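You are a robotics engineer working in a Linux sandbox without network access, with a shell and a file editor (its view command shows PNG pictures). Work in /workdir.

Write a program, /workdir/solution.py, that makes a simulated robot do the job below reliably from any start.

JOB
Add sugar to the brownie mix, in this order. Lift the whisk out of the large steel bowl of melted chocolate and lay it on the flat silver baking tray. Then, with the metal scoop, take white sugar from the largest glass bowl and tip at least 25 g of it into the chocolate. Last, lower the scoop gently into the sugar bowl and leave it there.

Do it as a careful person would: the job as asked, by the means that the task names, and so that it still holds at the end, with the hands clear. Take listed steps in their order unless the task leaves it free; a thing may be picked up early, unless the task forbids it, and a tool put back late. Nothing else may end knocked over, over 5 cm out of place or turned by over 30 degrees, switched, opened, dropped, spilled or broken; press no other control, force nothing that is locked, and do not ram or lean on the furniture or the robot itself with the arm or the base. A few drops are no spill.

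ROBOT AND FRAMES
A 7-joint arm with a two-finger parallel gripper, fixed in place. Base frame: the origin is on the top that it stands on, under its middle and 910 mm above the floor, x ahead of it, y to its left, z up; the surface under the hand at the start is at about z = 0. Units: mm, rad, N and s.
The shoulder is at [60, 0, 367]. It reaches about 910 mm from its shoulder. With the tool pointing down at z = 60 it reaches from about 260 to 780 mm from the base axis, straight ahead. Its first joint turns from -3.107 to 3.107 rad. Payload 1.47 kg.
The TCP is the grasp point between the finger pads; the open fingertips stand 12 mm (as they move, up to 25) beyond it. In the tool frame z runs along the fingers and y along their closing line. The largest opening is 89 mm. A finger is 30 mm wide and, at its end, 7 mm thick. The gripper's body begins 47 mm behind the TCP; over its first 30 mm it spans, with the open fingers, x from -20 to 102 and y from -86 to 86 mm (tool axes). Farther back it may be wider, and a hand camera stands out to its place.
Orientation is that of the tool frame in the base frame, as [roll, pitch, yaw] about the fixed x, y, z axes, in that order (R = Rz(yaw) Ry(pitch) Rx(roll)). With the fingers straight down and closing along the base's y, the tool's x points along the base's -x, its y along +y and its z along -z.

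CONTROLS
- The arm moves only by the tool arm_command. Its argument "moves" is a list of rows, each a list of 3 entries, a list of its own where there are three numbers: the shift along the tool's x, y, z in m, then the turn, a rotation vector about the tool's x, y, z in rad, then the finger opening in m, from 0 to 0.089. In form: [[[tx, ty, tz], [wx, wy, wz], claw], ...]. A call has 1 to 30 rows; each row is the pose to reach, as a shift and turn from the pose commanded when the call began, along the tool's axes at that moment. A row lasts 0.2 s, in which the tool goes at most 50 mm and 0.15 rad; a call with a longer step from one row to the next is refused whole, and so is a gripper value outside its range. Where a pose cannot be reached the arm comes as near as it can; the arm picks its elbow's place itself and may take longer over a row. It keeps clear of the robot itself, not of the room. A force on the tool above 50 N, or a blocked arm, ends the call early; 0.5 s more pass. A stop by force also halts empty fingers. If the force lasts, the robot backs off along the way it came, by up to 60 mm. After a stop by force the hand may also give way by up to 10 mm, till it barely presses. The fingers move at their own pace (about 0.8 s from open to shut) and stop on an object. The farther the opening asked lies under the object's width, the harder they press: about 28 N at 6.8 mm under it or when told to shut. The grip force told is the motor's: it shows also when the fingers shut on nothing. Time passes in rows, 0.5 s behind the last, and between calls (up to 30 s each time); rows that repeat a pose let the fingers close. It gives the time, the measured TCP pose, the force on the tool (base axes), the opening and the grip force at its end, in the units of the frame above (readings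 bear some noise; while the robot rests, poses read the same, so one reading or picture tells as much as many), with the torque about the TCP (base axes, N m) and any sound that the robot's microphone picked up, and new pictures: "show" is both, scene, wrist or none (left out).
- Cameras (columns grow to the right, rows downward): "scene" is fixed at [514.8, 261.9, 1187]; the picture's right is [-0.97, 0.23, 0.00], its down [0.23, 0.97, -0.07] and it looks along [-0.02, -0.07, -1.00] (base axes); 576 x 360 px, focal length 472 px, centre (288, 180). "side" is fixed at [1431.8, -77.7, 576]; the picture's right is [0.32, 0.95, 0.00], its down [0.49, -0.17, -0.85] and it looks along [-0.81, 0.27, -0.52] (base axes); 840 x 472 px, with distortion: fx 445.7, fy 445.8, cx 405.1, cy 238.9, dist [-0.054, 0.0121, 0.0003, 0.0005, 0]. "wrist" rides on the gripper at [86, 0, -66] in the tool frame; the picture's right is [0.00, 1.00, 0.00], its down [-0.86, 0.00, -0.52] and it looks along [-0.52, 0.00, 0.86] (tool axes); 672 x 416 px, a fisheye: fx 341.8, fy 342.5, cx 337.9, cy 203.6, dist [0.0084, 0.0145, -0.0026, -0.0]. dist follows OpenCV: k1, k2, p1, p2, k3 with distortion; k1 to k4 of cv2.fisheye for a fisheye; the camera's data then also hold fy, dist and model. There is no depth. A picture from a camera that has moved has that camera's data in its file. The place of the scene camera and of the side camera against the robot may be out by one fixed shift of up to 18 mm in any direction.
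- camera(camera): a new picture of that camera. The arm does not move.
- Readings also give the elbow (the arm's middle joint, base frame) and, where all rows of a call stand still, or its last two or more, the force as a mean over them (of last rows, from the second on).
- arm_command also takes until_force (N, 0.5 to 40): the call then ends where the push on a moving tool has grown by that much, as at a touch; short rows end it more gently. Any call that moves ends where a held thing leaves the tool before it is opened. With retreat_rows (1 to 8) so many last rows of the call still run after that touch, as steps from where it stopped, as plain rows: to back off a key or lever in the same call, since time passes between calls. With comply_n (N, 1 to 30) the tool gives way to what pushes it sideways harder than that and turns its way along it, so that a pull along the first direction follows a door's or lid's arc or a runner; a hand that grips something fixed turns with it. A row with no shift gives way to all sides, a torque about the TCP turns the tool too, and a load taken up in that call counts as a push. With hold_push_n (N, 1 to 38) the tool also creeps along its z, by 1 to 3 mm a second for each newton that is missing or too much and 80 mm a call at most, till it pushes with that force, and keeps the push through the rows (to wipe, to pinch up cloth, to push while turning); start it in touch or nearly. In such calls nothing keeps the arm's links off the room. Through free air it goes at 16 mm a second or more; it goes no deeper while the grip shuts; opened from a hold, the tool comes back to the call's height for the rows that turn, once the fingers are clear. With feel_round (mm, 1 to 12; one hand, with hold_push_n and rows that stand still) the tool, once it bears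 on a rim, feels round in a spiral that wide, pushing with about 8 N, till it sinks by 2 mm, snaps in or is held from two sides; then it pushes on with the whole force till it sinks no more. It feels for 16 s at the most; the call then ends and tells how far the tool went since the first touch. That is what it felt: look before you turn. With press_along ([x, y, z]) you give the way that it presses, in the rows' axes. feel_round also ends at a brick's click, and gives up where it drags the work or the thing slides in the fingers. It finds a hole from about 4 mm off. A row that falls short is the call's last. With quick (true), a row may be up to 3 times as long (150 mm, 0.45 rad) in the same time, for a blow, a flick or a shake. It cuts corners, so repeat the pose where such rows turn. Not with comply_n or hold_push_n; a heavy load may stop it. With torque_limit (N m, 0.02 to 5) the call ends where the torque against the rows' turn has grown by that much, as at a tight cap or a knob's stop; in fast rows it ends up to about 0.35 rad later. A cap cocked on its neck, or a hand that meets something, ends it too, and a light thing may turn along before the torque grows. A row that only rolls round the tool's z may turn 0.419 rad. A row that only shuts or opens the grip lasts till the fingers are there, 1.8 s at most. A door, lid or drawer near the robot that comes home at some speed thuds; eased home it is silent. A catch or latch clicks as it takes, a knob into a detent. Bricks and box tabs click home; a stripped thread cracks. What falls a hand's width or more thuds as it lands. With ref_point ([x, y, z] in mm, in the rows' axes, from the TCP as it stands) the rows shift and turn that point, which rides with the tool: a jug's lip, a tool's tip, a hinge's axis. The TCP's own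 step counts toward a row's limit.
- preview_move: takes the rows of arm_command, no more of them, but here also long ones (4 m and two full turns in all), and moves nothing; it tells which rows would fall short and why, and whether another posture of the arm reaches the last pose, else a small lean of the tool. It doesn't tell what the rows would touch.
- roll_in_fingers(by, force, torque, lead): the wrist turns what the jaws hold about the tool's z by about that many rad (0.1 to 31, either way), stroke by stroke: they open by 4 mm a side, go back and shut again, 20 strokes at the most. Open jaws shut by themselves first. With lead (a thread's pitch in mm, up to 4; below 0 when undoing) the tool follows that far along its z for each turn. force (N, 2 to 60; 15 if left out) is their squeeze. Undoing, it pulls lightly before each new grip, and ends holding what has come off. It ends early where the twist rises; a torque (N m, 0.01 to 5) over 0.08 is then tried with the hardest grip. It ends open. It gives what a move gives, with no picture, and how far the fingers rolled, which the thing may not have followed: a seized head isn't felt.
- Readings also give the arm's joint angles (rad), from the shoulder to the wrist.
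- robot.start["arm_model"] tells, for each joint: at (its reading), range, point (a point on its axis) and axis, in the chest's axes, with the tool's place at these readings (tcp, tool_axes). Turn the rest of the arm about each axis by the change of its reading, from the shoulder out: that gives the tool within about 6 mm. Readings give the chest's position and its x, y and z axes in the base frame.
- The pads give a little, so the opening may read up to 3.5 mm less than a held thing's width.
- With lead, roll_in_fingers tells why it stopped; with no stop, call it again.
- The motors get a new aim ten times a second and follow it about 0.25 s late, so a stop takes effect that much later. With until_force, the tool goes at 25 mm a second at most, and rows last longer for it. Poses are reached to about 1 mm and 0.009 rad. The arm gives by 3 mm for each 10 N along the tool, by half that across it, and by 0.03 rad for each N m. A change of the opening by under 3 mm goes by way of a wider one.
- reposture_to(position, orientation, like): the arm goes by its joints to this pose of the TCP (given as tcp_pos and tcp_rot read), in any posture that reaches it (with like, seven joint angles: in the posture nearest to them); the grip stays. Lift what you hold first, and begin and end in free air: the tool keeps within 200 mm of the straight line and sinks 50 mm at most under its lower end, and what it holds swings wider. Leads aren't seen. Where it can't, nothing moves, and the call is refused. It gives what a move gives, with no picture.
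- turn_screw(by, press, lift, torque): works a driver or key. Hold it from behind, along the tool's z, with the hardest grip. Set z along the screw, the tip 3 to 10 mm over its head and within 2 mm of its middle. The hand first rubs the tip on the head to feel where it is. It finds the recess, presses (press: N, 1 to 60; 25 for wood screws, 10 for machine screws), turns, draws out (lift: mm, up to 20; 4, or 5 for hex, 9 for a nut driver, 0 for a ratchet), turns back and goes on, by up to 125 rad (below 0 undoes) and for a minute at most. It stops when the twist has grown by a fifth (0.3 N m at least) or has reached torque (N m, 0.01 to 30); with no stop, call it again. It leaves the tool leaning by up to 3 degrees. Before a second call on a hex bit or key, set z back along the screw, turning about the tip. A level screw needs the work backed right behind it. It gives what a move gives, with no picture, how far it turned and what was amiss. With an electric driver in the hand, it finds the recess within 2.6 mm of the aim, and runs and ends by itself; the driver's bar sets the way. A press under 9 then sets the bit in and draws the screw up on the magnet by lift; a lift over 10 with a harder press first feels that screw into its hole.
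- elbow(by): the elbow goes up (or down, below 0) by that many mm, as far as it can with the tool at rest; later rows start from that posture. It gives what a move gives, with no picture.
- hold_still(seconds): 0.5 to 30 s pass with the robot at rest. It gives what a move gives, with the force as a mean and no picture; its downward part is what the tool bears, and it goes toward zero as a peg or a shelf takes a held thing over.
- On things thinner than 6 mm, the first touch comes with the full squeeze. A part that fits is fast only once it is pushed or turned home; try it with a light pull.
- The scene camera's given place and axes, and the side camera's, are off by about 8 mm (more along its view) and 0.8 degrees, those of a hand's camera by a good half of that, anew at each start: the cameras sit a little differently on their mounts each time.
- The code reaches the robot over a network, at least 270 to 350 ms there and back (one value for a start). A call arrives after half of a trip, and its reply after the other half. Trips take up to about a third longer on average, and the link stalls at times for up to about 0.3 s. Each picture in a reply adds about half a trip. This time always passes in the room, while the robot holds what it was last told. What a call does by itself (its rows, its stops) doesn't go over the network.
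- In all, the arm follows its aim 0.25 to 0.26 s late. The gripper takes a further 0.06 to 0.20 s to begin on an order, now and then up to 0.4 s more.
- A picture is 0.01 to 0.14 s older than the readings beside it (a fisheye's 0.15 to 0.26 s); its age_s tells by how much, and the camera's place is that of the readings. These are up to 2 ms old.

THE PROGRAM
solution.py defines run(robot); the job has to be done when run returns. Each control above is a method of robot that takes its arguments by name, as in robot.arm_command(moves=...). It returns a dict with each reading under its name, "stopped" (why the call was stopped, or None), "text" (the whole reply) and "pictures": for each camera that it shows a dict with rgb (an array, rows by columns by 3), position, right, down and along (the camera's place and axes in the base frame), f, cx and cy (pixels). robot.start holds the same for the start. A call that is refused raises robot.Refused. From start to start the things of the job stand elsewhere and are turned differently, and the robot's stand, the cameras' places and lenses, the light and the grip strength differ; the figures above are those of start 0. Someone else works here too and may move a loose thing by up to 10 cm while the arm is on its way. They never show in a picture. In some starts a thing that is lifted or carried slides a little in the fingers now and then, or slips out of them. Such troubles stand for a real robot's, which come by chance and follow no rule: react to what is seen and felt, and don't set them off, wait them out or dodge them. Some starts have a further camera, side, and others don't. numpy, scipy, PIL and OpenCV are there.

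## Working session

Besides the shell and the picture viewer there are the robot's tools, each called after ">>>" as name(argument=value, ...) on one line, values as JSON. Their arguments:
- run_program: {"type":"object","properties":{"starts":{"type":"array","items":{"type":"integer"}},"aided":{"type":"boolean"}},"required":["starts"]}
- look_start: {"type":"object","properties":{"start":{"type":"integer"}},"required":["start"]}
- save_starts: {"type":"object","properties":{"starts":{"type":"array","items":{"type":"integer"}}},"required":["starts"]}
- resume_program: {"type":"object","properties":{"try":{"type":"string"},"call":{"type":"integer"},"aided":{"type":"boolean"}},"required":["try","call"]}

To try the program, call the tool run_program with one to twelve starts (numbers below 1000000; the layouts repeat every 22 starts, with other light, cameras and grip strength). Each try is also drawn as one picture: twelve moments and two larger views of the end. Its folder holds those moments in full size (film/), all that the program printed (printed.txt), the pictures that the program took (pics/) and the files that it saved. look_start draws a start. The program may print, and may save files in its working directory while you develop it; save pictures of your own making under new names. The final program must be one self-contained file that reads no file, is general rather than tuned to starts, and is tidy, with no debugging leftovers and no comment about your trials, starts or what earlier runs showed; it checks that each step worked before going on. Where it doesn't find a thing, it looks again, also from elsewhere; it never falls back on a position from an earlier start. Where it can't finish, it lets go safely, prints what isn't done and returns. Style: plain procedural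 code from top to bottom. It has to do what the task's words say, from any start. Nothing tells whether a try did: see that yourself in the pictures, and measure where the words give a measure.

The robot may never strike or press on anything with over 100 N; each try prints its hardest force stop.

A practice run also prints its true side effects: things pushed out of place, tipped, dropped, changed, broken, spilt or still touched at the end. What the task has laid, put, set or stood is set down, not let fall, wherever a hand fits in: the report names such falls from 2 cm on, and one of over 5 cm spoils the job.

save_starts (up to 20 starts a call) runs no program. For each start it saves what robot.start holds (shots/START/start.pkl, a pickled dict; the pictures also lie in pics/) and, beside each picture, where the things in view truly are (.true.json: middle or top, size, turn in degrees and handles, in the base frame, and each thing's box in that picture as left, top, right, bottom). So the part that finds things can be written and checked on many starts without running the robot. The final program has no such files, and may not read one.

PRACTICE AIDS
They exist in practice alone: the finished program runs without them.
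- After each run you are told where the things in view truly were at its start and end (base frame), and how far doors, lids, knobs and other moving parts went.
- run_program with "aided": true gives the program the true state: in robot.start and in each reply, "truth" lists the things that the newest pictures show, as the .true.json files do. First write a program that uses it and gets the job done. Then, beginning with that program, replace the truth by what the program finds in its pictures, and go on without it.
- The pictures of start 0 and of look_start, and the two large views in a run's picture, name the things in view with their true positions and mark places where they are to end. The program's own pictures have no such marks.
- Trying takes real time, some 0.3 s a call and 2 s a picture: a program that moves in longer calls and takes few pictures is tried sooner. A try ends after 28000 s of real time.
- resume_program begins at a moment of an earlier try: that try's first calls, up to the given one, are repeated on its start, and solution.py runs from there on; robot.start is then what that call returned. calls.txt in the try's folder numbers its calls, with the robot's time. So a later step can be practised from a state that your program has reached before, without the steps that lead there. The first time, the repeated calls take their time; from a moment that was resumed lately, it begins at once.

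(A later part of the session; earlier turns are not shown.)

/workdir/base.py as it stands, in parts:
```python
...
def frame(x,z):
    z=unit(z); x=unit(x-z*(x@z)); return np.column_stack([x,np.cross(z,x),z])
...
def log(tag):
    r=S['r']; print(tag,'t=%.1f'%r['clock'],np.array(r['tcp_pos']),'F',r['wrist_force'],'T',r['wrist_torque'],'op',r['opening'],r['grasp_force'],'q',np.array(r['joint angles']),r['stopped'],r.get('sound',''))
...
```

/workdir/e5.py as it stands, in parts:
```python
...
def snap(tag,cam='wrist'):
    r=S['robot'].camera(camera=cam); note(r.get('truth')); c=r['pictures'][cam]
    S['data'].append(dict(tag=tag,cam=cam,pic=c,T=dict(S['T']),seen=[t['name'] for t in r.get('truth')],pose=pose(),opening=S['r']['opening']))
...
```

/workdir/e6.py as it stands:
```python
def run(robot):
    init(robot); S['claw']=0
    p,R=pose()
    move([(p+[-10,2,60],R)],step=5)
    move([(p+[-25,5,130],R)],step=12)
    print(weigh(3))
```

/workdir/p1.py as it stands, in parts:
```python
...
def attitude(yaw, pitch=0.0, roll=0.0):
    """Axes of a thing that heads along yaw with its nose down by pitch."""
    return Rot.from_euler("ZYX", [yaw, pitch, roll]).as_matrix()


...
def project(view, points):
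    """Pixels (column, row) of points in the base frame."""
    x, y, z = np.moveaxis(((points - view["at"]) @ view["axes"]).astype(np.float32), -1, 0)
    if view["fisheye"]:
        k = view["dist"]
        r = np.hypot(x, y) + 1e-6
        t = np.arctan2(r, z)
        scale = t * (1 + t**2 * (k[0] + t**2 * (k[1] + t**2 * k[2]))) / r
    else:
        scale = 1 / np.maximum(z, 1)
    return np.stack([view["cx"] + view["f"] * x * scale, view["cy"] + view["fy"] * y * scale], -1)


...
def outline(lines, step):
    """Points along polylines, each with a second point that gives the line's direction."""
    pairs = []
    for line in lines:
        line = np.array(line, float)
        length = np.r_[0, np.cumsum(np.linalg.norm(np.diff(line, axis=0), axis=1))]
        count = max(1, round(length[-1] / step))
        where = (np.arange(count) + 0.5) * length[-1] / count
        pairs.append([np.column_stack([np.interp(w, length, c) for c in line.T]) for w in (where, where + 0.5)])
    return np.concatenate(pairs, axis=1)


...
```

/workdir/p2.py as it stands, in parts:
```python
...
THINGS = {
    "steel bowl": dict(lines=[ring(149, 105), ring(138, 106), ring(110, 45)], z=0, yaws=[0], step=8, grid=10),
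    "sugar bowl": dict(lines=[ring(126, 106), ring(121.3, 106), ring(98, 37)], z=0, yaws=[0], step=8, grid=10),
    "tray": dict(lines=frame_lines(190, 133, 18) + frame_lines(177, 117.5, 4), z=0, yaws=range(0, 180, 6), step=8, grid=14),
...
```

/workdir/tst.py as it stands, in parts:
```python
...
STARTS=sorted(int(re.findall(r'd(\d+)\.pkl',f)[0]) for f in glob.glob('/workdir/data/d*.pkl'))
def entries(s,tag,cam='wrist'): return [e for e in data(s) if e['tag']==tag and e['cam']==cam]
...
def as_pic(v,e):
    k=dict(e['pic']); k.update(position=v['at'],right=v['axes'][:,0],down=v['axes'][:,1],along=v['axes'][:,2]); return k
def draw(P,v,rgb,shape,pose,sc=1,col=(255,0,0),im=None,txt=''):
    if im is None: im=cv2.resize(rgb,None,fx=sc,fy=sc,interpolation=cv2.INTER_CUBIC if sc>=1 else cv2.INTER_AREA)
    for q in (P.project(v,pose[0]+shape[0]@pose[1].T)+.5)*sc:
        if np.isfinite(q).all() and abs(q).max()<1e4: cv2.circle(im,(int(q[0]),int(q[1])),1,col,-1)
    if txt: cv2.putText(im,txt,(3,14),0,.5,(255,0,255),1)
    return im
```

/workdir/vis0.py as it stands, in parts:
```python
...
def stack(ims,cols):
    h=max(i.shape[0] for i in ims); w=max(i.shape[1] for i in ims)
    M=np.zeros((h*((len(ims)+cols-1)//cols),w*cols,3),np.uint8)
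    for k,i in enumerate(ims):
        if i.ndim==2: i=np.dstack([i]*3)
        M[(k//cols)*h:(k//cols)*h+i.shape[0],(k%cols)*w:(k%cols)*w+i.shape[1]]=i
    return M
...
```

```bash
cd /workdir; cat > main.py <<'EOF'
"""Adds sugar to the brownie mix.

The whisk goes from the steel bowl onto the baking tray, a scoop of sugar goes into the chocolate,
and the scoop is left in the sugar bowl. Things are found by matching their outlines to the edges
in the pictures. Units are mm, rad and N; a pose is a pair (place, axes).
"""
import cv2
import numpy as np
from scipy.spatial.transform import Rotation

rad = np.radians
UP = np.array([0.0, 0.0, 1.0])
ORIGIN = (np.zeros(3), np.eye(3))
FINGERS_DOWN = np.diag([1.0, -1.0, -1.0])   # the tool's axes in those of a thing held from above
OPEN = 89
TRAVEL_HEIGHT = 250
RIM_HEIGHT = 106
SCOOP_TIP = np.array([148.0, 0.0, -18.0])
WHISK_MIDDLE = np.array([115.0, 0.0, 0.0])
ENOUGH_GRAMS = 40                           # 25 g and a margin for the noise of the force sensor

state = {}   # the robot, its newest reading, what it holds and how, and its camera's calibration
where = {}   # the pose in which each thing was last seen


# ---------------------------------------------------------------- geometry

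def unit(vector):
    return np.asarray(vector, float) / np.linalg.norm(vector)


def heading(angle):
    return np.array([np.cos(angle), np.sin(angle), 0.0])


def attitude(yaw, pitch=0.0, roll=0.0):
    """Axes of a thing that heads along yaw with its nose down by pitch."""
    return Rotation.from_euler("ZYX", [yaw, pitch, roll]).as_matrix()


def angles(axes):
    """Yaw, pitch and roll: the inverse of attitude."""
    return Rotation.from_matrix(axes).as_euler("ZYX")


def compose(outer, inner):
    return outer[0] + outer[1] @ inner[0], outer[1] @ inner[1]


def inverse(pose):
    return -pose[1].T @ pose[0], pose[1].T


def placed(pose, points):
    return pose[0] + np.asarray(points, float) @ pose[1].T


def shifted(pose, by):
    return pose[0] + by, pose[1]


def gap(a, b):
    """Distance between two places, seen from above."""
    return np.linalg.norm((a - b)[..., :2], axis=-1)


def from_shoulder(place):
    """Bearing and distance of a place from the shoulder, seen from above."""
    return np.arctan2(place[1], place[0] - 60), np.hypot(place[0] - 60, place[1])


def box(xs, ys, zs):
    return np.array([(x, y, z) for x in xs for y in ys for z in zs], float)


# ---------------------------------------------------------------- outlines of the things

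def outline(lines, step):
    """Points along polylines, each with a second point that gives the line's direction."""
    pairs = []
    for line in lines:
        line = np.array(line, float)
        length = np.r_[0, np.cumsum(np.linalg.norm(np.diff(line, axis=0), axis=1))]
        count = max(1, round(length[-1] / step))
        along = (np.arange(count) + 0.5) * length[-1] / count
        pairs.append([np.column_stack([np.interp(s, length, c) for c in line.T]) for s in (along, along + 0.5)])
    return np.concatenate(pairs, axis=1)


def mirrored(*lines):
    return [np.array(line) * [1, side, 1] for line in lines for side in (1, -1)]


def ring(radius, z):
    return [radius * heading(a) + z * UP for a in np.linspace(0, 2 * np.pi, 181)]


def rectangle(x, y, z):
    return mirrored([(20 - x, y, z), (x - 20, y, z)], [(x, 0, z), (x, y - 20, z)], [(-x, 0, z), (-x, y - 20, z)])


# Bowls and tray have their origin on the counter. The two tools have it in the handle, where they
# are gripped, with x toward the working end. "rest" is the height and pitch of a thing that lies on
# the counter, "doubt" is what a search leaves open (mm and degrees, along and about its own axes),
# "filling" tells whether a bowl's contents are light or dark, and "sure" is the score that counts.
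THINGS = {
    "steel bowl": dict(
        shape=outline([ring(149, 105), ring(138, 106), ring(110, 45)], 8),
        rest=(0, 0), yaws=[0], doubt=(8, 8, 0, 0, 0, 0), filling=-1, sure=0.4),
    "sugar bowl": dict(
        shape=outline([ring(126, 106), ring(121.3, 106), ring(98, 37)], 8),
        rest=(0, 0), yaws=[0], doubt=(8, 8, 0, 0, 0, 0), filling=1, sure=0.4),
    "tray": dict(
        shape=outline(rectangle(191, 134, 18) + rectangle(177.5, 118, 4), 8),
        rest=(0, 0), yaws=range(-90, 90, 6), doubt=(8, 8, 0, 0, 0, 3), sure=0.5),
    "scoop": dict(
        shape=outline(mirrored(
            [(17, 0, 10), (17, 35, 10)],
            [(17, 35, 10), (65, 37, 11), (100, 37.5, 8.5), (127.5, 34, -5), (141, 21.5, -11.5), SCOOP_TIP],
            [(0, 7.6, 0), (-14, 8.1, 0.5), (-33, 10, 3.8), (-51, 10.9, 6.3), (-66, 9, 9), (-71.5, 0, 12)]), 3),
        rest=(23.5, 0), yaws=range(0, 360, 10), doubt=(8, 8, 0, 12, 0, 5), sure=0.5),
    "whisk": dict(
        shape=np.concatenate([
            outline(mirrored([(-44, 12, 0), (25, 12, 0), (105, 9, 0)]), 3),
            outline(mirrored([(-48, 0, 0), (-47, 9, 0)]), 1.2),
            outline(mirrored([(110, 8, 0), (190, 30, 0), (215, 34, 0)]), 6)], axis=1),
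        rest=(17, -4.6), yaws=range(0, 360, 6), doubt=(10, 8, 2, 0, 1.5, 4), sure=0.5),
}
OPEN_FINGERS = outline(mirrored(
    [(16, 50.8, -2), (16, 50.8, 8)], [(16, 50, 9), (16, 46, 9)],
    [(13, 44.5, 10.4), (-13, 44.5, 10.4)], [(-14.6, 44.5, 8), (-14.6, 44.5, -20)]), 1.2)


def finger_parts(opening):
    """Corners of the pads and knuckles in the tool frame."""
    tip = np.interp(opening, [30, 45, 60, OPEN], [25, 23.7, 21, 12.3])
    inner = opening / 2
    pad = box([-16, 16], [inner, inner + 8], [tip, tip - 40])
    knuckle = np.vstack([box([-20, 20], [inner, inner + 20], [tip - 40]),
                         box([-20, 20], [inner, 52 + 0.43 * opening], [tip - 76])])
    return mirrored(pad, knuckle)


# ---------------------------------------------------------------- pictures

def project(view, points):
    """Pixels (column, row) of points in the base frame."""
    place, axes = view["pose"]
    x, y, z = np.moveaxis(((points - place) @ axes).astype(np.float32), -1, 0)
    if view.get("model") == "fisheye":
        k = view["dist"]
        off_axis = np.hypot(x, y) + 1e-6
        t = np.arctan2(off_axis, z)
        scale = t * (1 + t**2 * (k[0] + t**2 * (k[1] + t**2 * k[2]))) / off_axis
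    else:
        scale = 1 / np.maximum(z, 1)
    return np.stack([view["cx"] + view["f"] * x * scale, view["cy"] + view.get("fy", view["f"]) * y * scale], -1)


def sample(image, pixels):
    return cv2.remap(image, pixels.astype(np.float32), None, cv2.INTER_LINEAR)


def thin_edges(logs):
    """Edges of brightness or colour, one pixel wide, as vectors of twice their angle and at most 1 long."""
    layers = np.dstack([logs.mean(2), 1.5 * (logs[..., 0] - logs[..., 2])])
    gx = cv2.Sobel(layers, cv2.CV_32F, 1, 0, scale=1 / 8)
    gy = cv2.Sobel(layers, cv2.CV_32F, 0, 1, scale=1 / 8)
    edges = np.dstack([(gx * gx - gy * gy).sum(2), (2 * gx * gy).sum(2)])
    power = np.linalg.norm(edges, axis=2)
    angle = np.arctan2(edges[..., 1], edges[..., 0]) / 2
    across = np.dstack([np.cos(angle), np.sin(angle)])
    pixels = np.dstack(np.indices(power.shape)[::-1])
    crest = (power >= sample(power, pixels + across)) & (power > sample(power, pixels - across))
    return edges * (crest / (power + 0.03**2))[..., None].astype(np.float32)


def blurred_edges(view, blur):
    edges = cv2.GaussianBlur(view["edges"] * view["free"][..., None], (0, 0), blur) * np.float32(2.5 * blur)
    return edges / np.maximum(1, np.linalg.norm(edges, axis=2, keepdims=True))


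def camera_pose(picture):
    return np.array(picture["position"], float), np.column_stack([picture[k] for k in ("right", "down", "along")])


def make_view(picture, pose):
    """A picture with its camera's pose, its edges and a mask of what is not hidden."""
    logs = np.log(cv2.GaussianBlur(picture["rgb"].astype(np.float32), (0, 0), 0.9) + 20)
    return dict(picture, pose=pose, light=logs.mean(2), edges=thin_edges(logs),
                free=np.ones(logs.shape[:2], np.float32))


def hide(view, points):
    hull = cv2.convexHull(project(view, points).astype(np.int32))
    cv2.fillConvexPoly(view["free"], hull, 0)
    cv2.polylines(view["free"], [hull], True, 0, 8)


def in_sight(view, points):
    return sample(view["free"], project(view, points[None]))[0] > 0.5


def agreement(view, edges, shape, places, axes):
    """For each of many poses, how well the picture's edges bear out the shape (1 at best)."""
    a, b = (project(view, places[:, None] + points @ axes.transpose(0, 2, 1)) for points in shape)
    dx, dy = np.moveaxis(b - a, -1, 0)
    seen = sample(edges, a)
    return ((seen[..., 0] * (dy * dy - dx * dx) - seen[..., 1] * 2 * dx * dy) / (dx * dx + dy * dy + 1e-9)).mean(1)


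def fit(view, shape, pose, doubt):
    """Score and pose of the best match near a pose, by ever narrower random trials on ever sharper edges."""
    shape = shape[:, in_sight(view, placed(pose, shape[0]))]
    if shape.shape[1] < 20:
        return 0.0, pose
    pixels_per_mm = view["f"] / np.linalg.norm(placed(pose, shape[0]) - view["pose"][0], axis=1).mean()
    widest = np.clip(0.6 * max(doubt[:3]) * pixels_per_mm, 1.2, 14)
    doubt = np.r_[doubt[:3], rad(doubt[3:])]

    def poses(trials):
        steps = trials * doubt
        return placed(pose, steps[:, :3]), pose[1] @ Rotation.from_rotvec(steps[:, 3:]).as_matrix()

    mean, spread = np.zeros(6), np.eye(6)
    for blur in np.geomspace(widest, max(1.2, 0.6 * pixels_per_mm), 4):
        edges = blurred_edges(view, blur)
        for _ in range(4):
            trials = state["random"].multivariate_normal(mean, spread, 150) * (doubt > 0)
            scores = agreement(view, edges, shape, *poses(trials)) - 0.003 * (trials**2).sum(1)
            best = trials[np.argsort(-scores)[:15]]
            spread = 0.3 * spread + 0.7 * (best - mean).T @ (best - mean) / len(best)
            mean = best.mean(0)
    places, axes = poses(mean[None])
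    return agreement(view, edges, shape, places, axes)[0], (places[0], axes[0])


def best_of(matches):
    return max(matches, key=lambda match: match[0])


def filling_fits(view, name, pose):
    """The share of a bowl's contents that looks as light or as dark as it should."""
    points = placed(pose, ring(35, 40) + ring(70, 40))
    points = points[in_sight(view, points)]
    if not len(points):
        return 0.0
    light = sample(view["light"], project(view, points[None])) - np.median(view["light"][view["free"] > 0])
    return np.mean(light * THINGS[name]["filling"] > 0)


def search(view, name, candidates):
    """Score and pose of a thing, given groups of candidate poses: (many places, their common axes)."""
    thing = THINGS[name]
    sparse = thing["shape"][:, ::thing["shape"].shape[1] // 40]
    places = np.vstack([group for group, _ in candidates])
    owner = np.repeat(np.arange(len(candidates)), [len(group) for group, _ in candidates])
    edges = blurred_edges(view, 5 * view["f"] / np.linalg.norm(places.mean(0) - view["pose"][0]))
    scores = np.concatenate([agreement(view, edges, sparse, group, axes[None]) for group, axes in candidates])
    matches = []
    for _ in range(5):
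        i = scores.argmax()
        scores[gap(places, places[i]) < 20] = -1
        score, pose = fit(view, thing["shape"], (places[i], candidates[owner[i]][1]), thing["doubt"])
        score *= min(1, in_sight(view, placed(pose, sparse[0])).mean() / 0.7)
        if "filling" in thing:
            score *= min(1, filling_fits(view, name, pose) / 0.6)
        matches.append((score, pose))
    return best_of(matches)


def grid(centre, reach, z):
    steps = np.arange(-reach, reach + 1, 10)
    return box(centre[0] + steps, centre[1] + steps, [z])


def lying(name, centre, reach):
    """Candidate poses of a thing that lies on the counter."""
    z, pitch = THINGS[name]["rest"]
    places = grid(centre, reach, z)
    return [(places, attitude(rad(yaw), rad(pitch))) for yaw in THINGS[name]["yaws"]]


def leaning_whisk(bowl):
    """Candidate poses of the whisk with its wires on the bowl's bottom and its handle on the rim."""
    candidates = []
    for yaw in rad(np.arange(0, 360, 4)):
        rim = np.array([bowl + 119.5 * UP - 139 * heading(yaw + skew) for skew in rad(np.arange(-36, 37, 3))])
        for overhang in (55, 45, 35, 20, 5, -10):
            axes = attitude(yaw, np.arcsin(78 / (230 - overhang)))
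            candidates.append((rim - overhang * axes[:, 0], axes))
    return candidates


def leaning_scoop(bowl):
    """Candidate poses of the scoop with its lip in the sugar and its handle toward the rim."""
    return [(grid(bowl - 70 * heading(yaw), 40, 35 + 148 * np.sin(pitch)), attitude(yaw, pitch))
            for yaw in rad(np.arange(0, 360, 10)) for pitch in rad([14, 22, 30])]


def calibrate(picture):
    """Finds how the wrist camera really sits from where the open fingers show in the pictures so far."""
    state["finger pictures"].append(picture["rgb"])
    view = make_view(dict(picture, rgb=np.mean(state["finger pictures"], axis=0)), ORIGIN)
    fingers = placed(inverse(state["mount"]), OPEN_FINGERS)
    score, pose = best_of(fit(view, fingers, (depth * UP, np.eye(3)), (4, 4, 4, 0.3, 0.3, 0.3))
                          for depth in (-10, -4, 0, 4, 10))
    if score > 0.6:
        state["mount error"] = inverse(pose)


def wrist_view():
    picture = state["robot"].camera(camera="wrist")["pictures"]["wrist"]
    if opening() > OPEN - 2 and len(state["finger pictures"]) < 4:
        calibrate(picture)
    view = make_view(picture, compose(camera_pose(picture), state["mount error"]))
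    view["tool"] = compose(camera_pose(picture), inverse(state["mount"]))
    for part in finger_parts(opening()):
        hide(view, placed(view["tool"], part))
    return view


def scene_view():
    picture = state["robot"].camera(camera="scene")["pictures"]["scene"]
    return make_view(picture, camera_pose(picture))


def opening():
    return state["reading"]["opening"]
EOF
cat >> tst.py <<'EOF'
class Fake:
    def camera(self,camera): return {'pictures':{camera:self.pic}}
def setup(M,s):
    e=entries(s,'start')[0]
    M.state.update({'robot':Fake(),'random':np.random.default_rng(0),'finger pictures':[e['pic']['rgb']],'mount error':M.ORIGIN,'mount':M.compose(M.inverse(e['pose']),M.camera_pose(e['pic']))})
    for t in ('tray','steel','wpre'): getview(M,entries(s,t)[0])
def getview(M,e):
    M.state['robot'].pic=e['pic']; M.state['reading']={'opening':e['opening']}
    return M.wrist_view() if e['cam']=='wrist' else M.scene_view()
KEY={'steel bowl':'steel','sugar bowl':'sugar','tray':'tray','scoop':'scoop','whisk':'whisk'}
def true_pose(M,e,name):
    t=e['T'][KEY[name]]; y=np.radians(t['yaw'])
    if name=='scoop': R=M.attitude(y-np.pi); return t['c']+R@[-37,-1.5,2.5],R@M.attitude(0,0,np.radians(-7))
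    if name=='whisk':
        R=M.attitude(y,np.radians(25 if t['c'][2]>50 else -4.6)); return t['c']-115*R[:,0],R
    return np.r_[t['c'][:2],0],M.attitude(y if name=='tray' else 0)
def perr(M,a,b):
    d=M.compose(M.inverse(a),b); return np.r_[d[0],Rot.from_matrix(d[1]).as_rotvec(degrees=True)]
def dr(M,v,name,pose,txt='',sc=1):
    rgb=(v['rgb']*(.6+.4*v['free'][...,None])+(1-v['free'][...,None])*[0,40,0]).astype(np.uint8)
    return draw(M,v,rgb,M.THINGS[name]['shape'],pose,sc,txt=txt)
EOF
cat > t7.py <<'EOF'
from tst import *
import main as M,time,sys
cases=[('tray','tray'),('tray','wlaid'),('steel bowl','steel'),('sugar bowl','sugar'),('scoop','survey'),('scoop','stop'),('whisk','steel'),('whisk','wlaid'),('steel bowl','sugar'),('sugar bowl','steel'),('tray','sugar'),('scoop','tray'),('whisk','sugar')]
cases=[cases[int(i)] for i in sys.argv[1].split(',')]
out={c:[] for c in cases}; ims=[]
for s in STARTS:
    setup(M,s)
    for name,tag in cases:
        e=entries(s,tag)[0]; v=getview(M,e); T=true_pose(M,e,name); t0=time.time()
        if name=='whisk' and tag=='steel': cand=M.leaning_whisk(true_pose(M,e,'steel bowl')[0])
        else: cand=M.lying(name,v['pose'][0],300)
        sc,pose=M.search(v,name,cand); out[name,tag].append(np.r_[sc,perr(M,T,pose),time.time()-t0])
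for c,o in out.items():
    o=np.array(o); good=np.linalg.norm(o[:,1:3],axis=1)<20
    print(c,'%.2fs'%o[:,-1].mean(),' '.join('%.2f%s'%(a,'' if g else '*') for a,g in zip(o[:,0],good)))
    if good.any(): print('    mean',o[good,1:7].mean(0),'std',o[good,1:7].std(0),'max',abs(o[good,1:7]).max(0))
EOF
python3 t7.py 0,1,2,3,4,5,8 > /tmp/o1 & python3 t7.py 6,7,9,10,11,12; wait; cat /tmp/o1
```

```text
('whisk', 'steel') 0.36s 0.73 0.69 0.70 0.67 0.69 0.71 0.68 0.71 0.69 0.70 0.72 0.70 0.68 0.70 0.69 0.73
    mean [ 0.6  0.1 -6.5 -1.5 -4.6 -0.1] std [2.2 1.3 2.2 2.9 2.7 0.4] max [3.9 2.9 9.2 8.9 7.  0.8]
('whisk', 'wlaid') 1.01s 0.90 0.80 0.85 0.85 0.85 0.87 0.85 0.86 0.88 0.86 0.85 0.52* 0.85 0.81 0.79 0.53*
    mean [-1.8  1.2 -2.5 -0.1  0.  -0.1] std [2.4 2.3 1.7 0.  0.5 0.4] max [8.6 6.5 5.2 0.2 1.1 0.7]
('sugar bowl', 'steel') 0.36s 0.00* 0.00* 0.01* 0.00* 0.01* 0.00* 0.02* 0.00* 0.03* 0.01* 0.01* 0.01* 0.01* 0.00* 0.01* 0.00*
('tray', 'sugar') 0.65s 0.22* 0.22* 0.23* 0.20* 0.22* 0.37* 0.22* 0.23* 0.30* 0.35* 0.28* 0.35* 0.34* 0.25* 0.24* 0.29*
('scoop', 'tray') 0.64s 0.41* 0.35* 0.35* 0.34* 0.36* 0.37* 0.46* 0.41* 0.50* 0.38* 0.36* 0.41* 0.38* 0.38* 0.36* 0.33*
('whisk', 'sugar') 0.99s 0.50* 0.50* 0.44* 0.45* 0.47* 0.48* 0.54* 0.47* 0.52* 0.57* 0.47* 0.52* 0.47* 0.53* 0.52* 0.51*
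('tray', 'tray') 0.69s 0.72 0.70 0.71 0.69 0.62 0.67 0.67 0.75 0.72 0.70 0.68 0.70 0.67 0.74 0.73 0.63
    mean [-1.9  0.7  0.   0.   0.  -0. ] std [2.  1.8 0.  0.  0.  0.1] max [6.6 5.1 0.  0.  0.  0.2]
('tray', 'wlaid') 0.68s 0.70 0.70 0.69 0.68 0.64 0.68 0.67 0.74 0.71 0.69 0.70 0.70 0.65 0.75 0.69 0.66
    mean [-2.2  0.7  0.   0.   0.  -0.1] std [2.  1.8 0.  0.  0.  0.1] max [6.5 4.9 0.  0.  0.  0.4]
('steel bowl', 'steel') 0.39s 0.74 0.70 0.73 0.64 0.73 0.73 0.76 0.74 0.77 0.70 0.71 0.70 0.71 0.71 0.72 0.71
    mean [-0.3  0.3  0.   0.   0.   0. ] std [1.5 1.7 0.  0.  0.  0. ] max [3.2 4.2 0.  0.  0.  0. ]
('sugar bowl', 'sugar') 0.35s 0.75 0.76 0.78 0.77 0.78 0.76 0.77 0.76 0.77 0.77 0.76 0.77 0.78 0.73 0.75 0.75
    mean [-0.8  0.1  0.   0.   0.   0. ] std [1.3 1.5 0.  0.  0.  0. ] max [3.7 2.3 0.  0.  0.  0. ]
('scoop', 'survey') 0.65s 0.81 0.80 0.80 0.80 0.77 0.80 0.78 0.78 0.80 0.81 0.78 0.81 0.71 0.75 0.78 0.79
    mean [-0.8 -0.4 -0.  -1.4  0.   0.3] std [2.3 2.4 0.3 1.7 0.6 0.3] max [4.7 5.5 0.7 6.1 1.2 0.8]
('scoop', 'stop') 0.70s 0.76 0.71 0.73 0.75 0.72 0.72 0.69 0.78 0.76 0.80 0.76 0.75 0.71 0.73 0.78 0.74
    mean [-0.6  0.4  0.  -1.1  0.1  0.1] std [1.3 1.  0.1 1.5 0.5 0.3] max [3.3 2.2 0.3 2.7 0.9 0.5]
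('steel bowl', 'sugar') 0.38s 0.02* 0.01* 0.50 0.38 0.01* 0.18* 0.01* 0.03* 0.02* 0.00* 0.01* 0.01* 0.54 0.04* 0.02* 0.04*
    mean [-2. -0.  0.  0.  0.  0.] std [0.6 0.5 0.  0.  0.  0. ] max [2.8 0.7 0.  0.  0.  0. ]
```

```bash
cd /workdir; ls; wc -l main.py base.py e4.py e5.py e6.py tst.py; cat main.py
```

```text
ba.py
base.py
data
e1.py
e2.py
e3.py
e4.py
e5.py
e6.py
kin.py
lst.py
main.py
mont.py
p1.py
p2.py
pics
reach.py
runs
shots
showd.py
solution.py
start0
t1.py
t2.py
t3.py
t4.py
t5.py
t6.py
t7.py
tst.py
vis0.py
  329 main.py
   93 base.py
   50 e4.py
   89 e5.py
    6 e6.py
   45 tst.py
  612 total
"""Adds sugar to the brownie mix.

The whisk goes from the steel bowl onto the baking tray, a scoop of sugar goes into the chocolate,
and the scoop is left in the sugar bowl. Things are found by matching their outlines to the edges
in the pictures. Units are mm, rad and N; a pose is a pair (place, axes).
"""
import cv2
import numpy as np
from scipy.spatial.transform import Rotation

rad = np.radians
UP = np.array([0.0, 0.0, 1.0])
ORIGIN = (np.zeros(3), np.eye(3))
FINGERS_DOWN = np.diag([1.0, -1.0, -1.0])   # the tool's axes in those of a thing held from above
OPEN = 89
TRAVEL_HEIGHT = 250
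RIM_HEIGHT = 106
SCOOP_TIP = np.array([148.0, 0.0, -18.0])
WHISK_MIDDLE = np.array([115.0, 0.0, 0.0])
ENOUGH_GRAMS = 40                           # 25 g and a margin for the noise of the force sensor

state = {}   # the robot, its newest reading, what it holds and how, and its camera's calibration
where = {}   # the pose in which each thing was last seen


# ---------------------------------------------------------------- geometry

def unit(vector):
    return np.asarray(vector, float) / np.linalg.norm(vector)


def heading(angle):
    return np.array([np.cos(angle), np.sin(angle), 0.0])


def attitude(yaw, pitch=0.0, roll=0.0):
    """Axes of a thing that heads along yaw with its nose down by pitch."""
    return Rotation.from_euler("ZYX", [yaw, pitch, roll]).as_matrix()


def angles(axes):
    """Yaw, pitch and roll: the inverse of attitude."""
    return Rotation.from_matrix(axes).as_euler("ZYX")


def compose(outer, inner):
    return outer[0] + outer[1] @ inner[0], outer[1] @ inner[1]


def inverse(pose):
    return -pose[1].T @ pose[0], pose[1].T


def placed(pose, points):
    return pose[0] + np.asarray(points, float) @ pose[1].T


def shifted(pose, by):
    return pose[0] + by, pose[1]


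def gap(a, b):
    """Distance between two places, seen from above."""
    return np.linalg.norm((a - b)[..., :2], axis=-1)


def from_shoulder(place):
    """Bearing and distance of a place from the shoulder, seen from above."""
    return np.arctan2(place[1], place[0] - 60), np.hypot(place[0] - 60, place[1])


def box(xs, ys, zs):
    return np.array([(x, y, z) for x in xs for y in ys for z in zs], float)


# ---------------------------------------------------------------- outlines of the things

def outline(lines, step):
    """Points along polylines, each with a second point that gives the line's direction."""
    pairs = []
    for line in lines:
        line = np.array(line, float)
        length = np.r_[0, np.cumsum(np.linalg.norm(np.diff(line, axis=0), axis=1))]
        count = max(1, round(length[-1] / step))
        along = (np.arange(count) + 0.5) * length[-1] / count
        pairs.append([np.column_stack([np.interp(s, length, c) for c in line.T]) for s in (along, along + 0.5)])
    return np.concatenate(pairs, axis=1)


def mirrored(*lines):
    return [np.array(line) * [1, side, 1] for line in lines for side in (1, -1)]


def ring(radius, z):
    return [radius * heading(a) + z * UP for a in np.linspace(0, 2 * np.pi, 181)]


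def rectangle(x, y, z):
    return mirrored([(20 - x, y, z), (x - 20, y, z)], [(x, 0, z), (x, y - 20, z)], [(-x, 0, z), (-x, y - 20, z)])


# Bowls and tray have their origin on the counter. The two tools have it in the handle, where they
# are gripped, with x toward the working end. "rest" is the height and pitch of a thing that lies on
# the counter, "doubt" is what a search leaves open (mm and degrees, along and about its own axes),
# "filling" tells whether a bowl's contents are light or dark, and "sure" is the score that counts.
THINGS = {
    "steel bowl": dict(
        shape=outline([ring(149, 105), ring(138, 106), ring(110, 45)], 8),
        rest=(0, 0), yaws=[0], doubt=(8, 8, 0, 0, 0, 0), filling=-1, sure=0.4),
    "sugar bowl": dict(
        shape=outline([ring(126, 106), ring(121.3, 106), ring(98, 37)], 8),
        rest=(0, 0), yaws=[0], doubt=(8, 8, 0, 0, 0, 0), filling=1, sure=0.4),
    "tray": dict(
        shape=outline(rectangle(191, 134, 18) + rectangle(177.5, 118, 4), 8),
        rest=(0, 0), yaws=range(-90, 90, 6), doubt=(8, 8, 0, 0, 0, 3), sure=0.5),
    "scoop": dict(
        shape=outline(mirrored(
            [(17, 0, 10), (17, 35, 10)],
            [(17, 35, 10), (65, 37, 11), (100, 37.5, 8.5), (127.5, 34, -5), (141, 21.5, -11.5), SCOOP_TIP],
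            [(0, 7.6, 0), (-14, 8.1, 0.5), (-33, 10, 3.8), (-51, 10.9, 6.3), (-66, 9, 9), (-71.5, 0, 12)]), 3),
        rest=(23.5, 0), yaws=range(0, 360, 10), doubt=(8, 8, 0, 12, 0, 5), sure=0.5),
    "whisk": dict(
        shape=np.concatenate([
            outline(mirrored([(-44, 12, 0), (25, 12, 0), (105, 9, 0)]), 3),
            outline(mirrored([(-48, 0, 0), (-47, 9, 0)]), 1.2),
            outline(mirrored([(110, 8, 0), (190, 30, 0), (215, 34, 0)]), 6)], axis=1),
        rest=(17, -4.6), yaws=range(0, 360, 6), doubt=(10, 8, 2, 0, 1.5, 4), sure=0.5),
}
OPEN_FINGERS = outline(mirrored(
    [(16, 50.8, -2), (16, 50.8, 8)], [(16, 50, 9), (16, 46, 9)],
    [(13, 44.5, 10.4), (-13, 44.5, 10.4)], [(-14.6, 44.5, 8), (-14.6, 44.5, -20)]), 1.2)


def finger_parts(opening):
    """Corners of the pads and knuckles in the tool frame."""
    tip = np.interp(opening, [30, 45, 60, OPEN], [25, 23.7, 21, 12.3])
    inner = opening / 2
    pad = box([-16, 16], [inner, inner + 8], [tip, tip - 40])
    knuckle = np.vstack([box([-20, 20], [inner, inner + 20], [tip - 40]),
                         box([-20, 20], [inner, 52 + 0.43 * opening], [tip - 76])])
    return mirrored(pad, knuckle)


# ---------------------------------------------------------------- pictures

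def project(view, points):
    """Pixels (column, row) of points in the base frame."""
    place, axes = view["pose"]
    x, y, z = np.moveaxis(((points - place) @ axes).astype(np.float32), -1, 0)
    if view.get("model") == "fisheye":
        k = view["dist"]
        off_axis = np.hypot(x, y) + 1e-6
        t = np.arctan2(off_axis, z)
        scale = t * (1 + t**2 * (k[0] + t**2 * (k[1] + t**2 * k[2]))) / off_axis
    else:
        scale = 1 / np.maximum(z, 1)
    return np.stack([view["cx"] + view["f"] * x * scale, view["cy"] + view.get("fy", view["f"]) * y * scale], -1)


def sample(image, pixels):
    return cv2.remap(image, pixels.astype(np.float32), None, cv2.INTER_LINEAR)


def thin_edges(logs):
    """Edges of brightness or colour, one pixel wide, as vectors of twice their angle and at most 1 long."""
    layers = np.dstack([logs.mean(2), 1.5 * (logs[..., 0] - logs[..., 2])])
    gx = cv2.Sobel(layers, cv2.CV_32F, 1, 0, scale=1 / 8)
    gy = cv2.Sobel(layers, cv2.CV_32F, 0, 1, scale=1 / 8)
    edges = np.dstack([(gx * gx - gy * gy).sum(2), (2 * gx * gy).sum(2)])
    power = np.linalg.norm(edges, axis=2)
    angle = np.arctan2(edges[..., 1], edges[..., 0]) / 2
    across = np.dstack([np.cos(angle), np.sin(angle)])
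    pixels = np.dstack(np.indices(power.shape)[::-1])
    crest = (power >= sample(power, pixels + across)) & (power > sample(power, pixels - across))
    return edges * (crest / (power + 0.03**2))[..., None].astype(np.float32)


def blurred_edges(view, blur):
    edges = cv2.GaussianBlur(view["edges"] * view["free"][..., None], (0, 0), blur) * np.float32(2.5 * blur)
    return edges / np.maximum(1, np.linalg.norm(edges, axis=2, keepdims=True))


def camera_pose(picture):
    return np.array(picture["position"], float), np.column_stack([picture[k] for k in ("right", "down", "along")])


def make_view(picture, pose):
    """A picture with its camera's pose, its edges and a mask of what is not hidden."""
    logs = np.log(cv2.GaussianBlur(picture["rgb"].astype(np.float32), (0, 0), 0.9) + 20)
    return dict(picture, pose=pose, light=logs.mean(2), edges=thin_edges(logs),
                free=np.ones(logs.shape[:2], np.float32))


def hide(view, points):
    hull = cv2.convexHull(project(view, points).astype(np.int32))
    cv2.fillConvexPoly(view["free"], hull, 0)
    cv2.polylines(view["free"], [hull], True, 0, 8)


def in_sight(view, points):
    return sample(view["free"], project(view, points[None]))[0] > 0.5


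def agreement(view, edges, shape, places, axes):
    """For each of many poses, how well the picture's edges bear out the shape (1 at best)."""
    a, b = (project(view, places[:, None] + points @ axes.transpose(0, 2, 1)) for points in shape)
    dx, dy = np.moveaxis(b - a, -1, 0)
    seen = sample(edges, a)
    return ((seen[..., 0] * (dy * dy - dx * dx) - seen[..., 1] * 2 * dx * dy) / (dx * dx + dy * dy + 1e-9)).mean(1)


def fit(view, shape, pose, doubt):
    """Score and pose of the best match near a pose, by ever narrower random trials on ever sharper edges."""
    shape = shape[:, in_sight(view, placed(pose, shape[0]))]
    if shape.shape[1] < 20:
        return 0.0, pose
    pixels_per_mm = view["f"] / np.linalg.norm(placed(pose, shape[0]) - view["pose"][0], axis=1).mean()
    widest = np.clip(0.6 * max(doubt[:3]) * pixels_per_mm, 1.2, 14)
    doubt = np.r_[doubt[:3], rad(doubt[3:])]

    def poses(trials):
        steps = trials * doubt
        return placed(pose, steps[:, :3]), pose[1] @ Rotation.from_rotvec(steps[:, 3:]).as_matrix()

    mean, spread = np.zeros(6), np.eye(6)
    for blur in np.geomspace(widest, max(1.2, 0.6 * pixels_per_mm), 4):
        edges = blurred_edges(view, blur)
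        for _ in range(4):
            trials = state["random"].multivariate_normal(mean, spread, 150) * (doubt > 0)
            scores = agreement(view, edges, shape, *poses(trials)) - 0.003 * (trials**2).sum(1)
            best = trials[np.argsort(-scores)[:15]]
            spread = 0.3 * spread + 0.7 * (best - mean).T @ (best - mean) / len(best)
            mean = best.mean(0)
    places, axes = poses(mean[None])
    return agreement(view, edges, shape, places, axes)[0], (places[0], axes[0])


def best_of(matches):
    return max(matches, key=lambda match: match[0])


def filling_fits(view, name, pose):
    """The share of a bowl's contents that looks as light or as dark as it should."""
    points = placed(pose, ring(35, 40) + ring(70, 40))
    points = points[in_sight(view, points)]
    if not len(points):
        return 0.0
    light = sample(view["light"], project(view, points[None])) - np.median(view["light"][view["free"] > 0])
    return np.mean(light * THINGS[name]["filling"] > 0)


def search(view, name, candidates):
    """Score and pose of a thing, given groups of candidate poses: (many places, their common axes)."""
    thing = THINGS[name]
    sparse = thing["shape"][:, ::thing["shape"].shape[1] // 40]
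    places = np.vstack([group for group, _ in candidates])
    owner = np.repeat(np.arange(len(candidates)), [len(group) for group, _ in candidates])
    edges = blurred_edges(view, 5 * view["f"] / np.linalg.norm(places.mean(0) - view["pose"][0]))
    scores = np.concatenate([agreement(view, edges, sparse, group, axes[None]) for group, axes in candidates])
    matches = []
    for _ in range(5):
        i = scores.argmax()
        scores[gap(places, places[i]) < 20] = -1
        score, pose = fit(view, thing["shape"], (places[i], candidates[owner[i]][1]), thing["doubt"])
        score *= min(1, in_sight(view, placed(pose, sparse[0])).mean() / 0.7)
        if "filling" in thing:
            score *= min(1, filling_fits(view, name, pose) / 0.6)
        matches.append((score, pose))
    return best_of(matches)


def grid(centre, reach, z):
    steps = np.arange(-reach, reach + 1, 10)
    return box(centre[0] + steps, centre[1] + steps, [z])


def lying(name, centre, reach):
    """Candidate poses of a thing that lies on the counter."""
    z, pitch = THINGS[name]["rest"]
    places = grid(centre, reach, z)
    return [(places, attitude(rad(yaw), rad(pitch))) for yaw in THINGS[name]["yaws"]]


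def leaning_whisk(bowl):
    """Candidate poses of the whisk with its wires on the bowl's bottom and its handle on the rim."""
    candidates = []
    for yaw in rad(np.arange(0, 360, 4)):
        rim = np.array([bowl + 119.5 * UP - 139 * heading(yaw + skew) for skew in rad(np.arange(-36, 37, 3))])
        for overhang in (55, 45, 35, 20, 5, -10):
            axes = attitude(yaw, np.arcsin(78 / (230 - overhang)))
            candidates.append((rim - overhang * axes[:, 0], axes))
    return candidates


def leaning_scoop(bowl):
    """Candidate poses of the scoop with its lip in the sugar and its handle toward the rim."""
    return [(grid(bowl - 70 * heading(yaw), 40, 35 + 148 * np.sin(pitch)), attitude(yaw, pitch))
            for yaw in rad(np.arange(0, 360, 10)) for pitch in rad([14, 22, 30])]


def calibrate(picture):
    """Finds how the wrist camera really sits from where the open fingers show in the pictures so far."""
    state["finger pictures"].append(picture["rgb"])
    view = make_view(dict(picture, rgb=np.mean(state["finger pictures"], axis=0)), ORIGIN)
    fingers = placed(inverse(state["mount"]), OPEN_FINGERS)
    score, pose = best_of(fit(view, fingers, (depth * UP, np.eye(3)), (4, 4, 4, 0.3, 0.3, 0.3))
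                          for depth in (-10, -4, 0, 4, 10))
    if score > 0.6:
        state["mount error"] = inverse(pose)


def wrist_view():
    picture = state["robot"].camera(camera="wrist")["pictures"]["wrist"]
    if opening() > OPEN - 2 and len(state["finger pictures"]) < 4:
        calibrate(picture)
    view = make_view(picture, compose(camera_pose(picture), state["mount error"]))
    view["tool"] = compose(camera_pose(picture), inverse(state["mount"]))
    for part in finger_parts(opening()):
        hide(view, placed(view["tool"], part))
    return view


def scene_view():
    picture = state["robot"].camera(camera="scene")["pictures"]["scene"]
    return make_view(picture, camera_pose(picture))


def opening():
    return state["reading"]["opening"]
```

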